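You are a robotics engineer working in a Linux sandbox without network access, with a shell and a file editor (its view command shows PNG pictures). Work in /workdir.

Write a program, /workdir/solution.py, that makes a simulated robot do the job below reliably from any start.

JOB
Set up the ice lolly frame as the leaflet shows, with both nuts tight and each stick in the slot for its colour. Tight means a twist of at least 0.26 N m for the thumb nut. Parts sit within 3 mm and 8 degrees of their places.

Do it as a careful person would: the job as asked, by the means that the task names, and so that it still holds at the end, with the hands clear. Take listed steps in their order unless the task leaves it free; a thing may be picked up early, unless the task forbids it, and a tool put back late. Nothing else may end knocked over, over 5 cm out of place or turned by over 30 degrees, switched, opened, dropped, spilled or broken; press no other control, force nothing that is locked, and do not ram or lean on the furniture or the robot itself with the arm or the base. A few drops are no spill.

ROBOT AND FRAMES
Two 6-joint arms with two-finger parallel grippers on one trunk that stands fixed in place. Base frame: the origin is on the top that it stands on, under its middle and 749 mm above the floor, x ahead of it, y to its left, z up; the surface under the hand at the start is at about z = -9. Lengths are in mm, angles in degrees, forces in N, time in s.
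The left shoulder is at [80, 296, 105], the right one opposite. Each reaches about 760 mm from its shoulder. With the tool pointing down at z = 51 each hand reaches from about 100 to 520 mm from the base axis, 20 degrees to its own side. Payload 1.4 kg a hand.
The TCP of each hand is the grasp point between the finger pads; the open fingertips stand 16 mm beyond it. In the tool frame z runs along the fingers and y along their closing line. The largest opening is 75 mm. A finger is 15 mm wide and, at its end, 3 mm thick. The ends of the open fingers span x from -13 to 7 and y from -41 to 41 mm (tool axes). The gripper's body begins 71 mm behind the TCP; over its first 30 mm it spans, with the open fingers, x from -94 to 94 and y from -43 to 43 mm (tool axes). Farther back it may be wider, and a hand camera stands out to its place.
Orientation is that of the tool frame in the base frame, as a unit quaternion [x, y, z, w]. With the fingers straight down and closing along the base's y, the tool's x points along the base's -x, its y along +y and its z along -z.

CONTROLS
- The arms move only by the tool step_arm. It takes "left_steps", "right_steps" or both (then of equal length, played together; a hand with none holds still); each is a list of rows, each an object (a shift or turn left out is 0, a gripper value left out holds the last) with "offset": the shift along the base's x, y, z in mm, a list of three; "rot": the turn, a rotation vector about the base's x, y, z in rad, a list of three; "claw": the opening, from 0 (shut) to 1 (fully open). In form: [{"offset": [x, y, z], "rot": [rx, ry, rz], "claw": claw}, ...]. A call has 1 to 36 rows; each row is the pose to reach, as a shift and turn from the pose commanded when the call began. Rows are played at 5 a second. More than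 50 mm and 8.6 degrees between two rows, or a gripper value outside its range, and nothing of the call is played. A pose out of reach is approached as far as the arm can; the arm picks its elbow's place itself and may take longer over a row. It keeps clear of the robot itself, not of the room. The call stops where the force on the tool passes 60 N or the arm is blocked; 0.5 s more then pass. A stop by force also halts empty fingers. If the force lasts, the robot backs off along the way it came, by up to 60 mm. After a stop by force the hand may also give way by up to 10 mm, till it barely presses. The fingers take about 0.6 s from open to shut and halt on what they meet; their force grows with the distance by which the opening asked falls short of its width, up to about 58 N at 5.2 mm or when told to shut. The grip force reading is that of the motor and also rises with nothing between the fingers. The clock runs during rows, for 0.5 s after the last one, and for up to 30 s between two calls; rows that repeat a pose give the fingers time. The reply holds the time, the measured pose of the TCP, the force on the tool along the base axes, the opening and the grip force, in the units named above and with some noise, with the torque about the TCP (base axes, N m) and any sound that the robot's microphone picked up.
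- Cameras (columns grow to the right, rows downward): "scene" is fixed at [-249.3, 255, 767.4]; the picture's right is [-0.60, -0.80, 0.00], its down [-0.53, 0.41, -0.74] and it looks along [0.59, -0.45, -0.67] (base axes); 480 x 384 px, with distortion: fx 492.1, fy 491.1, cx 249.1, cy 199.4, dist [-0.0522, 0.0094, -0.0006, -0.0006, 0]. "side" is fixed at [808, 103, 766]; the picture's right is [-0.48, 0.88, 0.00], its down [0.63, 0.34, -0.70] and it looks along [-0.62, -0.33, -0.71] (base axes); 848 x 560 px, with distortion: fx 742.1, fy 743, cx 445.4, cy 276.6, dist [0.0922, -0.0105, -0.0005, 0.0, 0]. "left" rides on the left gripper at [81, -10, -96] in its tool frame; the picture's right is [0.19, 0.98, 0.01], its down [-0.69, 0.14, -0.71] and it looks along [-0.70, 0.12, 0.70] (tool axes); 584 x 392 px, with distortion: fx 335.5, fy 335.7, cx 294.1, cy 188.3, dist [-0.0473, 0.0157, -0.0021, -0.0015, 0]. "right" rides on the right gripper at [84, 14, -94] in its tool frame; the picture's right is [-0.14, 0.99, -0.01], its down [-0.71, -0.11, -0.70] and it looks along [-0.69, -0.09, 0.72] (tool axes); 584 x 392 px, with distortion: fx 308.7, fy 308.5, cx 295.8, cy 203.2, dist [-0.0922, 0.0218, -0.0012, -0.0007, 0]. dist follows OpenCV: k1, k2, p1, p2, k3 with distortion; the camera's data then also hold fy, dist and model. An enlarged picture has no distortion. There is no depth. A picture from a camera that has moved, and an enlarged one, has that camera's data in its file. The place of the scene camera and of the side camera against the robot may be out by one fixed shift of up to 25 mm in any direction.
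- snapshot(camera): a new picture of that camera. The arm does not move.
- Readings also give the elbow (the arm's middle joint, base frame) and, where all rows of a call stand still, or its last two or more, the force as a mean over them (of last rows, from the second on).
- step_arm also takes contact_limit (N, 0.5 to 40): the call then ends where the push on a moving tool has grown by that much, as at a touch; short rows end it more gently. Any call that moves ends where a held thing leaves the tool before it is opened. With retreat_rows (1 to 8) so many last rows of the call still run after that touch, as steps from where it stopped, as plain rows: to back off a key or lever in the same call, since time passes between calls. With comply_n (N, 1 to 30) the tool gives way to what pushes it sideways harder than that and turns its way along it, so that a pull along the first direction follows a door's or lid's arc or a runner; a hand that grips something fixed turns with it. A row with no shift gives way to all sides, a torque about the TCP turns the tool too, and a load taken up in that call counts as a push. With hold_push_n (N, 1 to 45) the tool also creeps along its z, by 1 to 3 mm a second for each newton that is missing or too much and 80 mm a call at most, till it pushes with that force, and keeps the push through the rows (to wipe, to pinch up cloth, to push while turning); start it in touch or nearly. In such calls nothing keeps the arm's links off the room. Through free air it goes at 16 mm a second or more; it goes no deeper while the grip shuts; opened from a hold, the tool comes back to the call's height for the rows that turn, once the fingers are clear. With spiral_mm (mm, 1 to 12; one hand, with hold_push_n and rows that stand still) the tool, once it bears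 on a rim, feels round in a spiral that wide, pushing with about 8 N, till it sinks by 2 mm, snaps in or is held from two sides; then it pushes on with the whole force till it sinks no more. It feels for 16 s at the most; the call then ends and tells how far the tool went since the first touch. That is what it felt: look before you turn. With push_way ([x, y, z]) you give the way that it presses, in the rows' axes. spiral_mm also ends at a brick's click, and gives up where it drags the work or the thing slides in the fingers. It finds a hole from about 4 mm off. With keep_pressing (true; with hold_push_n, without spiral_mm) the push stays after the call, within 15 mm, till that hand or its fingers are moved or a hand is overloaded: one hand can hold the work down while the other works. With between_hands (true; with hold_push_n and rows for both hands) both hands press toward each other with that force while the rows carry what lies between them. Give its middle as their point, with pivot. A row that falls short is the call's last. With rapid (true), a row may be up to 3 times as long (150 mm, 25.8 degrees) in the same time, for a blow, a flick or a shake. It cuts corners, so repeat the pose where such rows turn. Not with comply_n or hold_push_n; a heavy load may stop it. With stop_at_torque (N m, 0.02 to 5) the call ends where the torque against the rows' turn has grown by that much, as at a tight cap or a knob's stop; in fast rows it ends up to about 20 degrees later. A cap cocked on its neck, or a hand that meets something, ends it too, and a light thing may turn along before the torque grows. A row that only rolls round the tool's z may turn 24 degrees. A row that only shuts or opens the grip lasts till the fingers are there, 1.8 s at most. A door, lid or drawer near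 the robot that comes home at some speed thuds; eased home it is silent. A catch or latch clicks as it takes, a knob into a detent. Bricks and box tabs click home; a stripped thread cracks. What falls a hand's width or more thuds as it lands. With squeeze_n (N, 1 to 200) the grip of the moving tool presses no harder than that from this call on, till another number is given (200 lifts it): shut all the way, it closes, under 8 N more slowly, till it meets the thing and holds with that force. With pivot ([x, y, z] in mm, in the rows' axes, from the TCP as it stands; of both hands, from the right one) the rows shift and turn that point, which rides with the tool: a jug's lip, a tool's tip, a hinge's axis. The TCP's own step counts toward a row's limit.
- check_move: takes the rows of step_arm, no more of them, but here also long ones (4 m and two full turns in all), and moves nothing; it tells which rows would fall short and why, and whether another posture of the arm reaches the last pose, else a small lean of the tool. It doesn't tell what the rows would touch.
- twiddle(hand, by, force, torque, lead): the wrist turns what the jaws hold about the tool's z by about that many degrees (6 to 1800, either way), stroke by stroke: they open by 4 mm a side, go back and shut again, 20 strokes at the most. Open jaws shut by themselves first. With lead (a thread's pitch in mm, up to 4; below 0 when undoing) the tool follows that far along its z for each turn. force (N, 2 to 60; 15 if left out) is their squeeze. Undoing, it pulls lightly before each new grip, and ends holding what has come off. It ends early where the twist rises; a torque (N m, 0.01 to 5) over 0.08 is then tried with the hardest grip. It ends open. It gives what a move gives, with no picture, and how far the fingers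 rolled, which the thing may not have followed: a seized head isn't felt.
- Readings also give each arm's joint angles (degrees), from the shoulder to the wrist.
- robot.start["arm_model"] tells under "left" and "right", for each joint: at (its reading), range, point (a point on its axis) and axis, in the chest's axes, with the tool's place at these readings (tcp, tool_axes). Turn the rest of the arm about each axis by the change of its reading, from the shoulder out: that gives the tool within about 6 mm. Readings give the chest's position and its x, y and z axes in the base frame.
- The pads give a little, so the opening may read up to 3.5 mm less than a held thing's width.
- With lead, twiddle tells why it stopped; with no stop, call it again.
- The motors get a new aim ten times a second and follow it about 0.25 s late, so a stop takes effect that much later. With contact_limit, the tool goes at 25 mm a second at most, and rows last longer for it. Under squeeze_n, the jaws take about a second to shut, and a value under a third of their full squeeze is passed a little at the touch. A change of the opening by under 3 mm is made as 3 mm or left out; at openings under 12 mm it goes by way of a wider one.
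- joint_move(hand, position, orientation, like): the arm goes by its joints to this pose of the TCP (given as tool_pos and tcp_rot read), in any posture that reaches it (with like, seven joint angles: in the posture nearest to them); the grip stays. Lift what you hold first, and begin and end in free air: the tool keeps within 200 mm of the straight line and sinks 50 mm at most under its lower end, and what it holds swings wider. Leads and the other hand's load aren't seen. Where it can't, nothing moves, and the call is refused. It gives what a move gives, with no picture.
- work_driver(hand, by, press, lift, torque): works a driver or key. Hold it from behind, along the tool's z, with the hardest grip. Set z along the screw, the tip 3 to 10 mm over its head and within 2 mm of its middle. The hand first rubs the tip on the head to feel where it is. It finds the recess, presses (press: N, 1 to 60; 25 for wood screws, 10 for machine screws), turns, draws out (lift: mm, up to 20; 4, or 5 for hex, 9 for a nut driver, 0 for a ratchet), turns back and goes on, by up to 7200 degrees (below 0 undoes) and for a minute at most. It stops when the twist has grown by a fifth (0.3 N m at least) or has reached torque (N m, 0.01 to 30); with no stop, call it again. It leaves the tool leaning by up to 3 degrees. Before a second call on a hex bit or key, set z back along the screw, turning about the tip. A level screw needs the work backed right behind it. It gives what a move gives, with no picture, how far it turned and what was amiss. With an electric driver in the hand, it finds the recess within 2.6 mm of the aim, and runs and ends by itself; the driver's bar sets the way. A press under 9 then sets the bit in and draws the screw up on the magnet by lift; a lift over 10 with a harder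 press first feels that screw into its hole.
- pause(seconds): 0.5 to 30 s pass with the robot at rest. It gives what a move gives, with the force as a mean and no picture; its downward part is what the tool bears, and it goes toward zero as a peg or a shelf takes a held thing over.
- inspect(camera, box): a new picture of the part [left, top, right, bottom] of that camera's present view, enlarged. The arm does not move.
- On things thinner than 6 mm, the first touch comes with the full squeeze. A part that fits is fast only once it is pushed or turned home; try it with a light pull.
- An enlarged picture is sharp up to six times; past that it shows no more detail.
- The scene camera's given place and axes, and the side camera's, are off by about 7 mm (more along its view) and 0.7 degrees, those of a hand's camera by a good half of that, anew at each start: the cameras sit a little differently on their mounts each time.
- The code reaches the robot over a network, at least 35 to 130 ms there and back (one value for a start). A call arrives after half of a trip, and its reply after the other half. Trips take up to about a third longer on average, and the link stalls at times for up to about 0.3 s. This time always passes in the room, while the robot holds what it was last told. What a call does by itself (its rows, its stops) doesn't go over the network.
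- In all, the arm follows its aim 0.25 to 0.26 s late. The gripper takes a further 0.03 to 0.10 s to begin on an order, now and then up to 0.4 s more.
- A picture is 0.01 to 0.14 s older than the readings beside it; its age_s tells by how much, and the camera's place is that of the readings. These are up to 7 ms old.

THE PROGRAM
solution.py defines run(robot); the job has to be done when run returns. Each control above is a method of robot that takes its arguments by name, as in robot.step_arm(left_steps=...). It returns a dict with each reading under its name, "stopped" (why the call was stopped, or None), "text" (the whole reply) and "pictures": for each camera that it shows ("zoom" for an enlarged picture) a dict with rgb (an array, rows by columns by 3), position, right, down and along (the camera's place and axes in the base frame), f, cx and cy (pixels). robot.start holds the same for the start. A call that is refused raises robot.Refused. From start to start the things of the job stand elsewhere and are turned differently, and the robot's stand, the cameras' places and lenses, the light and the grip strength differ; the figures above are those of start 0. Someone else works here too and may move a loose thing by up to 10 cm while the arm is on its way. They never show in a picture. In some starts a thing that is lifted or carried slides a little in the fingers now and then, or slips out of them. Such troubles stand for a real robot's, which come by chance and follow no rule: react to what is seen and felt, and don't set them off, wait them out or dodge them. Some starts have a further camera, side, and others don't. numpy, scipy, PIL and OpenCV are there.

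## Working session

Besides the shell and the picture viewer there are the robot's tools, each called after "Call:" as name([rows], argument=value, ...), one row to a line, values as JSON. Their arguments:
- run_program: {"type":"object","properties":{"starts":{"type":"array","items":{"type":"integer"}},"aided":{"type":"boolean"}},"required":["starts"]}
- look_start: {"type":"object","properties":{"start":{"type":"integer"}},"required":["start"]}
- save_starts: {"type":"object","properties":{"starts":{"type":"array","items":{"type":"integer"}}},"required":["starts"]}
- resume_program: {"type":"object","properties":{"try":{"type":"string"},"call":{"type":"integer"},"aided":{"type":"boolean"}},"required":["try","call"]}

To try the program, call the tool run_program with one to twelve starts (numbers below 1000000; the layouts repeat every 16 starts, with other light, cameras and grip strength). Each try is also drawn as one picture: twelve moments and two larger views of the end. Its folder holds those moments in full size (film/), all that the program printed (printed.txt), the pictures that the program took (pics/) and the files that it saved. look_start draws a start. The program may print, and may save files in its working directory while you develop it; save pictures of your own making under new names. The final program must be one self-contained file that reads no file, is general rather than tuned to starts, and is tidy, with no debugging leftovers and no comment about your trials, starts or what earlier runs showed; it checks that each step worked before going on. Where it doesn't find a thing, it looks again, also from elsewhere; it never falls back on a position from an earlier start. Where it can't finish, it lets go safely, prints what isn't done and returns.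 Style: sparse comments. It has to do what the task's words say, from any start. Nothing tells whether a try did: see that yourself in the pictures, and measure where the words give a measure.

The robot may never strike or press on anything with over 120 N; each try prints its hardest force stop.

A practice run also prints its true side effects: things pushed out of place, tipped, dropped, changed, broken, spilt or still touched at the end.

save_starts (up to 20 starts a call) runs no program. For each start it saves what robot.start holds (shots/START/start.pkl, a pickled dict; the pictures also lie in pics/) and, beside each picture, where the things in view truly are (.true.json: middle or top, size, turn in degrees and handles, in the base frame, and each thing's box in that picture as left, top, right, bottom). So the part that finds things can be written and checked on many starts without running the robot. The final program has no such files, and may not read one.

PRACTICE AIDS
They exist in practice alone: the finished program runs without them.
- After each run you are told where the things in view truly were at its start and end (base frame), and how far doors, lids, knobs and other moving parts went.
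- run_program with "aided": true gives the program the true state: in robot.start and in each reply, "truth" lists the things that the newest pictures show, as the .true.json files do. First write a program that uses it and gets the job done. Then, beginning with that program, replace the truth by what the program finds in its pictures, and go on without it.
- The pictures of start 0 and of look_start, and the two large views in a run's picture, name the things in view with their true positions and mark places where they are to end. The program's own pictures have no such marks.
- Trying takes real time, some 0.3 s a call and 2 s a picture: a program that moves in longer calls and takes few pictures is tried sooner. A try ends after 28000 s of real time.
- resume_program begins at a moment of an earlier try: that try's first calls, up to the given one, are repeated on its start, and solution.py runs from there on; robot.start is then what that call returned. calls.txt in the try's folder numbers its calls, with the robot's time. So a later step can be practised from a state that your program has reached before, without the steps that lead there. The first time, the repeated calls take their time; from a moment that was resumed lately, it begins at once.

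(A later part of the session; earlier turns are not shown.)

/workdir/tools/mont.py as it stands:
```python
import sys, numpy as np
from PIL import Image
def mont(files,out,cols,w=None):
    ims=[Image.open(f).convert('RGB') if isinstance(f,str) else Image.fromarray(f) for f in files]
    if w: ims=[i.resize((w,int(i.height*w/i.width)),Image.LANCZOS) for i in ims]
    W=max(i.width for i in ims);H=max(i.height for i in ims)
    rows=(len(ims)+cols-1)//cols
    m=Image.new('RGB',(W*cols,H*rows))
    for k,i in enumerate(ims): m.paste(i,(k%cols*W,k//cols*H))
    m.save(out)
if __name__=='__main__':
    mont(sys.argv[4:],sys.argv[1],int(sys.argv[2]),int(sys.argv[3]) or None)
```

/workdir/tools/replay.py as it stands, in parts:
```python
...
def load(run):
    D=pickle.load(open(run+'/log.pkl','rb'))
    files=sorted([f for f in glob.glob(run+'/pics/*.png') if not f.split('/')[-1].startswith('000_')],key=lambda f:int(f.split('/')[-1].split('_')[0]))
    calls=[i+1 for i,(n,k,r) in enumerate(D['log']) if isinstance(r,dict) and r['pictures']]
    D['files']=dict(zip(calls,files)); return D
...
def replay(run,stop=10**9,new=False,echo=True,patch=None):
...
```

```bash
cd /workdir && cat tools/dev.py tools/replay.py tools/show.py tools/lay.py build.py; cat runs/007_start3/notes.txt | head -120; cat runs/007_start0/notes.txt | head -30
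```

```text
import pickle, time, traceback, sys
np.set_printoptions(precision=2, suppress=True, linewidth=250)
DEBUG = dict(lines=[], log=[], snaps=[], echo=False)


def note(*a):
    s = "%d " % len(DEBUG["log"]) + " ".join("%.2f" % x if isinstance(x, (float, np.floating)) else str(x) for x in a)
    DEBUG["lines"].append(s)
    if DEBUG["echo"]:
        print(s)


def report():
    w = DEBUG["world"]
    note("scale", "%.4f" % w.scale, w.scale * 312)
    for t in w.things:
        note("  at", t, untwist(t.pose))
    for a in DEBUG["arms"]:
        note("  cal", a.side, a.errors[:36])


class Logged:
    def __init__(s, robot):
        s.r, s.start, s.Refused = robot, robot.start, robot.Refused

    def __getattr__(s, n):
        def f(**k):
            try:
                r = getattr(s.r, n)(**k)
            except s.Refused as e:
                DEBUG["log"].append((n, k, str(e)))
                note("REFUSED", n, str(e))
                raise
            q = dict(r, pictures={c: {a: b for a, b in p.items() if a != "rgb"} for c, p in r["pictures"].items()})
            DEBUG["log"].append((n, k, q))
            if "sound" in r["text"] or "heard" in r["text"]:
                note("SOUND", [l for l in r["text"].split("\n") if "sound" in l or "heard" in l])
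            return r
        return f


_view_init, _fit = View.__init__, World.fit


def _init(self, picture, arm):
    _view_init(self, picture, arm)
    self.call = len(DEBUG["log"])


def _fit2(self, views, thing, *a, **k):
    q = _fit(self, views, thing, *a, **k)
    for v in views:
        e = self.outline(v, thing)
        DEBUG["snaps"].append((v.call, len(DEBUG["log"]), str(thing), q, np.float32(v.project(e[:, :3])[0]), np.float16(v.agreement(e, 2))))
    return q


View.__init__, World.fit, _run = _init, _fit2, run


def run(robot):
    t0, c0 = time.time(), time.process_time()
    try:
        _run(Logged(robot))
    except Exception:
        note(traceback.format_exc())
        raise
    finally:
        note("real", time.time() - t0, "cpu", time.process_time() - c0)
        if not DEBUG["echo"]:
            open("notes.txt", "w").write("\n".join(DEBUG["lines"]) + "\n")
            start = dict(robot.start, pictures={c: {a: b for a, b in p.items() if a != "rgb"} for c, p in robot.start["pictures"].items()})
            pickle.dump(dict(start=start, log=DEBUG["log"], snaps=DEBUG["snaps"]), open("log.pkl", "wb"))
import pickle, glob, sys, numpy as np
from PIL import Image
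sys.path.append('/workdir')
class End(BaseException): pass
def load(run):
    D=pickle.load(open(run+'/log.pkl','rb'))
    files=sorted([f for f in glob.glob(run+'/pics/*.png') if not f.split('/')[-1].startswith('000_')],key=lambda f:int(f.split('/')[-1].split('_')[0]))
    calls=[i+1 for i,(n,k,r) in enumerate(D['log']) if isinstance(r,dict) and r['pictures']]
    D['files']=dict(zip(calls,files)); return D
class Replay:
    class Refused(Exception): pass
    def __init__(s,run,stop=10**9): s.D=load(run); s.start=s.D['start']; s.i=0; s.stop=min(stop,len(s.D['log']))
    def __getattr__(s,n):
        def f(**k):
            if s.i>=s.stop: raise End('end')
            m,a,r=s.D['log'][s.i]; s.i+=1
            if m!=n: raise End(f'diverged at {s.i}: {n} vs {m}')
            if isinstance(r,str): raise s.Refused(r)
            return dict(r,pictures={c:dict(p,rgb=np.array(Image.open(s.D['files'][s.i]).convert('RGB'))) for c,p in r['pictures'].items()})
        return f
def replay(run,stop=10**9,new=False,echo=True,patch=None):
    import build
    src=build.source() if new else open(run+'/solution.py').read()
    open('/tmp/replayed.py','w').write(src)
    G={'__name__':'sol'}; exec(compile(src,'/tmp/replayed.py','exec'),G); G['DEBUG']['echo']=True
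    if not echo: G['note']=lambda *a:None
    if patch: patch(G)
    try: G['run'](Replay(run,stop))
    except End as e:
        print(e); tb=e.__traceback__; G['frames']={}
        while tb: G['frames'][tb.tb_frame.f_code.co_name]=tb.tb_frame.f_locals; tb=tb.tb_next
    return G
if __name__=='__main__': replay(sys.argv[1],int(sys.argv[2]) if len(sys.argv)>2 else 10**9,'new' in sys.argv)
import sys,cv2,numpy as np
from PIL import Image
from replay import load
from mont import mont
# show.py run:call,call run:call ...   (overlays the last fits on those pictures)
ims=[]
for a in sys.argv[1:]:
    run,calls=a.split(':');D=load('/workdir/runs/'+run)
    for c in calls.split(','):
        raw=c.endswith('r');c=int(c.rstrip('r'));c=max(k for k in D['files'] if k<=c)
        im=np.array(Image.open(D['files'][c]).convert('RGB'));S=[s for s in D['snaps'] if s[0]==c]
        last={}
        for s in S:last[(s[2],tuple(np.round(s[4].mean(0)/40)) if len(s[4]) else 0)]=s
        for s in ([] if raw else last.values()):
            for u,g in zip(s[4],s[5]): cv2.circle(im,(int(u[0]*8),int(u[1]*8)),6,(0,255,0) if g>.5 else (255,0,0),-1,cv2.LINE_AA,3)
        cv2.putText(im,f'{run}:{c}',(4,385),0,.5,(255,255,0));ims.append(im)
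mont(ims,'/tmp/a.png',min(3,len(ims)) if len(ims)!=4 else 2)
import pickle, numpy as np, json, os, glob
def things(i):
    th={}
    for f in glob.glob(f'/workdir/shots/{i}/pics/000_*.true.json'):
        for t in json.load(open(f))['things']:
            th[(t['name'],tuple(t['centre']))]=t
    return list(th.values())
if __name__=='__main__':
  for i in sorted(map(int,os.listdir('shots')),key=lambda i:(i%16,i)):
    s=pickle.load(open(f'shots/{i}/start.pkl','rb'))
    th=things(i)
    g=lambda n:[t for t in th if n in t['name']]
    st=g('stand')[0]
    f=lambda t:'%d,%d,%d'%(t['centre'][0],t['centre'][1],t['yaw'])
    a=np.radians(st['yaw']+90);R=np.array([[np.cos(a),np.sin(a)],[-np.sin(a),np.cos(a)]])
    rel=lambda t:'%d,%d'%tuple(R@(np.array(t['centre'][:2])-st['centre'][:2]))
    sk=sorted(g('stick'),key=lambda t:t['centre'][0])
    print(i,'S' if 'side' in s['pictures'] else '-',np.round(s['pictures']['scene']['position']).astype(int),'L%d'%st['size'][0],'z%d'%st['foot_top_z'][0],'st',f(st),'rk',rel(g('rack')[0]),'cv',rel(g('cover')[0]),''.join(t['name'][0] for t in sk),rel(sk[0]),'nut',[rel(t) for t in g('nut')],'tilt',max(t['tilt'] for t in th))
import glob, sys
def source(final=False, extra=()):
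    s = "".join(open(f).read() for f in sorted(glob.glob("/workdir/src/*.py")))
    if final:
        return "".join(l for l in s.splitlines(True) if not l.rstrip().endswith("#D"))
    return s + "".join(open(f).read() for f in extra) + open("/workdir/tools/dev.py").read()
if __name__ == "__main__":
    open("/workdir/solution.py", "w").write(source("final" in sys.argv, [a for a in sys.argv[1:] if a.endswith(".py")]))
6 blue bar 0
8 blue bar 283.35
10 blue bar 130.08
13 blue bar 194.54
15 blue bar 335.16
17 blue bar 323.12
17 calib view 0 439 0.96 [-24.3  -10.29   1.84  -1.13   2.65   1.19]
19 calib view 1 400 0.97 [ 1.97 -0.76  1.49  0.13 -0.04 -0.01]
21 calib view 2 415 0.97 [ 1.18 -2.03  2.94 -0.39  0.06  0.53]
23 calib view 3 439 0.96 [-1.7   0.39  1.32 -0.24  0.12 -0.08]
25 calib view 4 297 0.96 [ 3.03  0.26 -2.62  0.16  0.01  0.1 ]
27 calib view 5 437 0.99 [-0.53 -0.25 -0.21 -0.21  0.18  0.01]
29 calib view 6 299 0.98 [-0.47 -0.63  0.83  0.03  0.02  0.04]
29 large leaflet 0.86 [ 483.31   62.74    0.      0.     -0.   -104.57]
29 large stand 0.68 [ 338.45  108.17   -0.      0.      0.   -105.65]
29 large cover 0.85 [ 429.5   101.13   -0.      0.      0.   -102.01]
31 calib view 7 793 0.88 [-0.33  0.11  0.64 -0.02 -0.01  0.19]
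33 calib view 8 1201 0.88 [ 0.49 -1.03 -0.73  0.01  0.25 -0.01]
35 calib view 9 1308 0.89 [ 0.33  0.11 -0.42  0.07 -0.09  0.08]
37 calib view 10 1055 0.88 [ 0.16 -0.22  0.12 -0.13 -0.04  0.14]
39 calib view 11 651 0.87 [ 1.97 -0.37  0.16 -0.    0.13 -0.04]
41 calib view 12 746 0.92 [0.33 0.05 0.67 0.   0.05 0.05]
43 calib view 13 862 0.89 [-0.74 -0.88 -0.56 -0.06 -0.02  0.02]
45 calib view 14 752 0.92 [ 1.51  0.54  0.4  -0.07 -0.03  0.2 ]
47 calib view 15 433 0.90 [-0.6  -0.02 -0.8   0.08 -0.01 -0.04]
49 calib view 16 1044 0.86 [-1.16 -1.55  0.03 -0.07  0.13 -0.14]
49 stick red stick 0.54 [179.71 -59.96   5.7    0.19  -0.25  76.65]
49 stick red stick 0.57 [211.28 -67.54   5.7    0.46  -0.45  74.33]
49 stick green stick 0.56 [242.64 -75.74   5.7   -0.15  -0.29  74.62]
49 stick green stick 0.55 [273.18 -83.1    5.7    0.72  -0.12  76.96]
49 stick yellow stick 0.57 [305.31 -90.64   5.7    0.32  -0.8   75.91]
49 stick yellow stick 0.57 [336.04 -98.54   5.7    0.57  -0.15  75.53]
49 round mould 0.62 [408.44 301.34]
49 round mould 0.70 [336.31 335.91]
49 round mould 0.59 [481.32 305.46]
49 round mould 0.65 [146.48 368.9 ]
49 round mould 0.65 [397.18 389.72]
49 round mould 0.71 [229.2 366.6]
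49 round nut 0.86 [ 78.56 -75.11]
49 round nut 0.87 [ 264.65 -185.16]
49 round nut 0.46 [368.82 548.06]
49 round nut 0.50 [382.26 573.29]
51 calib view 17 1706 0.83 [ 0.3   0.6  -0.4   0.2  -0.03  0.01]
53 calib view 18 1816 0.80 [ 0.29  0.99 -0.26 -0.04  0.   -0.08]
53 round mould 0.62 [408.36 300.6 ]
53 round mould 0.59 [481.36 304.8 ]
53 round mould 0.64 [146.52 368.12]
53 round mould 0.71 [397.34 389.34]
55 calib view 19 636 0.83 [-0.5   0.99 -1.13  0.13  0.11 -0.04]
57 calib view 20 629 0.77 [ 0.31  1.1  -1.29  0.18 -0.07 -0.11]
57 round mould 0.62 [408.55 300.74]
57 round mould 0.59 [481.48 304.86]
57 round mould 0.64 [146.75 367.88]
59 calib view 21 1309 0.88 [ 0.55 -0.49  0.    0.07 -0.11 -0.12]
61 calib view 22 1313 0.88 [ 0.69 -0.74  0.82 -0.05 -0.12 -0.  ]
61 round mould 0.62 [408.62 300.66]
61 round mould 0.59 [481.55 304.8 ]
61 round mould 0.66 [146.91 367.71]
63 calib view 23 1313 0.89 [-0.42 -0.32 -0.18  0.03  0.03 -0.09]
65 calib view 24 1312 0.89 [-0.09 -0.8   0.18 -0.01 -0.01 -0.09]
65 round mould 0.62 [408.71 300.49]
65 round mould 0.59 [481.75 304.68]
65 round mould 0.65 [147.07 367.79]
67 calib view 25 1312 0.88 [-0.02 -0.19  0.21 -0.   -0.05 -0.17]
69 calib view 26 1311 0.88 [ 0.02 -0.06 -0.39  0.01 -0.03 -0.07]
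69 round mould 0.62 [408.78 300.55]
69 round mould 0.59 [481.67 304.62]
69 round mould 0.65 [147.12 367.75]
71 calib view 27 1311 0.88 [ 0.15  0.14 -0.07  0.06 -0.02 -0.01]
73 calib view 28 1312 0.88 [ 0.37 -0.18  0.42  0.01 -0.12 -0.1 ]
73 round mould 0.62 [408.79 300.49]
73 round mould 0.59 [481.68 304.55]
73 round mould 0.65 [147.17 367.76]
75 calib view 29 1315 0.89 [-0.03 -0.7   0.51 -0.07 -0.05  0.02]
77 calib view 30 1307 0.88 [-0.29 -0.46  0.09 -0.04 -0.06 -0.02]
77 round mould 0.62 [408.87 300.43]
77 round mould 0.59 [481.77 304.5 ]
77 round mould 0.65 [147.26 367.74]
77 Traceback (most recent call last):
  File "solution.py", line 1078, in run
    _run(Logged(robot))
    ~~~~^^^^^^^^^^^^^^^
  File "solution.py", line 1007, in run
    arm = survey.explore()
  File "solution.py", line 972, in explore
    self.find_small(calibration)
    ~~~~~~~~~~~~~~~^^^^^^^^^^^^^
  File "solution.py", line 959, in find_small
    raise Trouble("not all moulds, nuts and sticks were found")
<run_path>.Trouble: not all moulds, nuts and sticks were found

77 real 174.21 cpu 65.55
6 blue bar 293.32
8 blue bar 293.39
10 blue bar 293.34
12 blue bar 0
14 blue bar 190.67
16 blue bar 279.82
18 blue bar 279.80
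20 blue bar 0
22 blue bar 158.95
24 blue bar 300.80
26 blue bar 293.33
28 blue bar 0
30 blue bar 0
32 blue bar 0
34 blue bar 0
36 blue bar 0
38 blue bar 121.97
40 blue bar 279.12
42 blue bar 279.09
44 blue bar 0
44 Traceback (most recent call last):
  File "solution.py", line 1078, in run
    _run(Logged(robot))
    ~~~~^^^^^^^^^^^^^^^
  File "solution.py", line 1007, in run
    arm = survey.explore()
  File "solution.py", line 963, in explore
    calibration = self.find_rack()
  File "solution.py", line 880, in find_rack
    raise Trouble("the rack was not found")
```

```bash
cd /workdir && export OMP_NUM_THREADS=1 && python3 tools/show.py 007_start0:6r,8r,10r,12r
```

```text
(no output)
```

View /tmp/a.png

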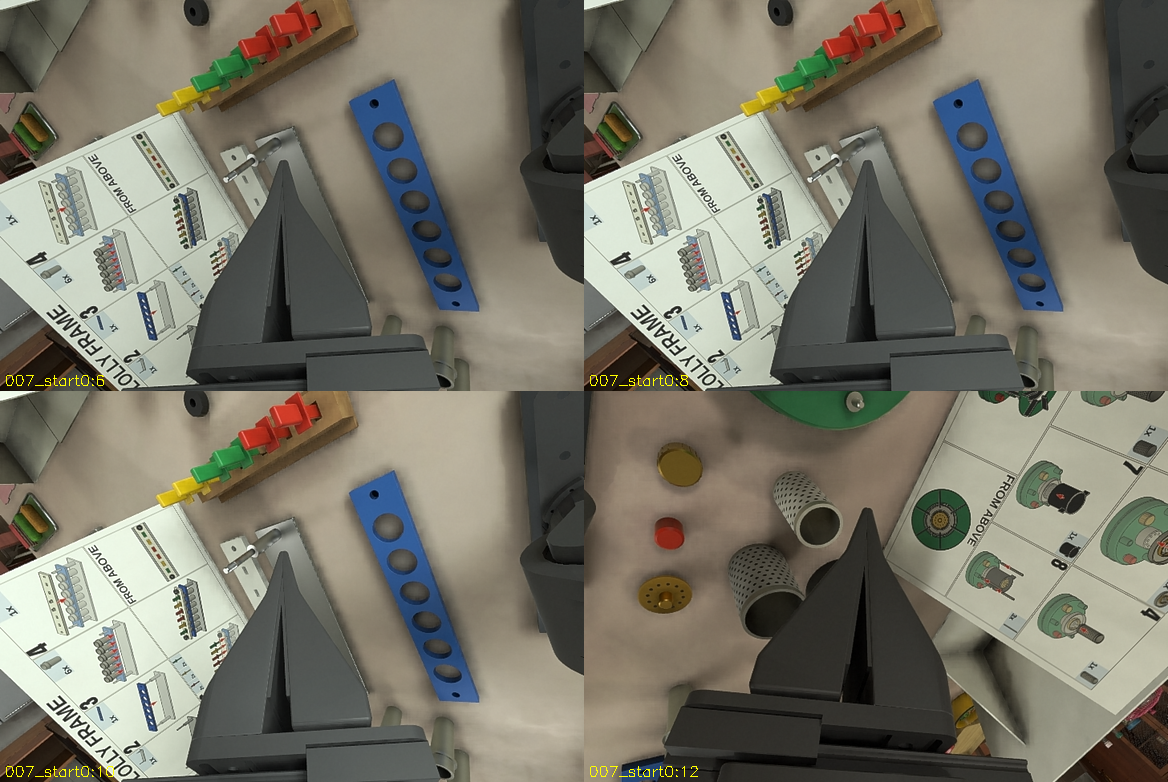

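```bash
cd /workdir && export OMP_NUM_THREADS=1 && cat > /tmp/t1.py <<'E'
import sys; sys.path.append('/workdir/tools')
from replay import *
from mont import mont
ims=[]
for stop in (6,12):
    G=replay('runs/007_start0',stop)
    v=G['frames']['find_rack']['view']
    im=v.rgb.copy(); im[~v.clear]=im[~v.clear]*0.6+np.array([100,0,0]); ims.append(im)
    print(G['frames']['find_rack'].get('ends'))
mont(ims,'/tmp/a.png',2)
E
python3 /tmp/t1.py
```

```text
6 blue bar 293.32
6 real 0.25 cpu 0.25
end
[[458.86 309.58]
 [365.35  81.1 ]]
6 blue bar 293.32
8 blue bar 293.39
10 blue bar 293.34
12 blue bar 0
12 real 0.56 cpu 0.56
end
[[458.74 309.55]
 [365.49  81.07]]
```

View /tmp/a.png

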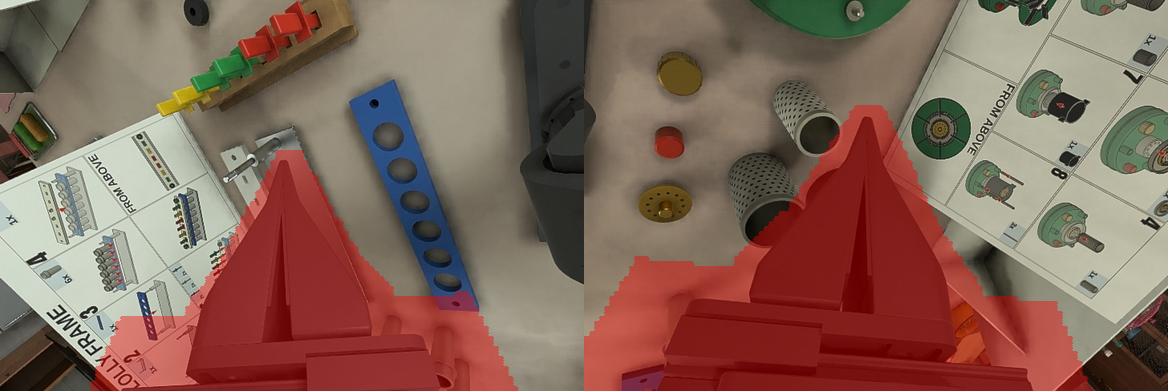

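```bash
cd /workdir && export OMP_NUM_THREADS=1 && python3 - <<'E'
import sys; sys.path.append('/workdir/tools')
from replay import *
D=load('runs/007_start3')
for s in D['snaps']:
    if s[1] in (49,77) and s[3]>.5 and ('mould' in s[2] or 'red' in s[2]): print(s[0],s[1],s[2],round(float(s[3]),2),len(s[4]),np.round(s[4].mean(0)),round(float(s[5].mean()),2))
E
python3 tools/show.py 007_start3:41,43,45,47,49,77
```

```text
17 49 red stick 0.54 110 [536.  91.] 0.35
39 49 red stick 0.54 105 [230. 109.] 0.58
33 49 red stick 0.54 97 [ 64. 174.] 0.73
19 49 red stick 0.54 75 [547. 222.] 0.53
25 49 red stick 0.57 82 [103.  29.] 0.71
19 49 red stick 0.57 72 [558. 167.] 0.63
17 49 red stick 0.57 90 [554.  43.] 0.34
39 49 red stick 0.57 100 [267. 111.] 0.63
27 49 mould 0.62 173 [369. 128.] 0.64
31 49 mould 0.62 161 [367. 162.] 0.67
29 49 mould 0.62 165 [392. 183.] 0.55
27 49 mould 0.7 173 [368.  71.] 0.67
29 49 mould 0.7 173 [423. 127.] 0.66
31 49 mould 0.7 172 [361. 100.] 0.76
31 49 mould 0.59 174 [386. 204.] 0.55
29 49 mould 0.59 173 [387. 223.] 0.65
27 49 mould 0.59 173 [383. 153.] 0.58
21 49 mould 0.65 173 [187. 215.] 0.62
17 49 mould 0.65 172 [161. 164.] 0.71
23 49 mould 0.65 171 [217. 165.] 0.63
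29 49 mould 0.65 175 [444. 158.] 0.64
27 49 mould 0.65 175 [403.  73.] 0.57
31 49 mould 0.65 174 [395. 123.] 0.73
29 49 mould 0.71 172 [467.  25.] 0.81
21 49 mould 0.71 172 [173. 154.] 0.67
17 49 mould 0.71 173 [121. 116.] 0.66
27 77 mould 0.62 173 [369. 128.] 0.65
29 77 mould 0.62 166 [392. 183.] 0.53
31 77 mould 0.62 161 [367. 162.] 0.67
31 77 mould 0.59 173 [386. 204.] 0.56
29 77 mould 0.59 173 [387. 223.] 0.65
27 77 mould 0.59 173 [383. 153.] 0.57
21 77 mould 0.65 173 [187. 215.] 0.62
17 77 mould 0.65 172 [161. 164.] 0.7
23 77 mould 0.65 171 [217. 165.] 0.62
```

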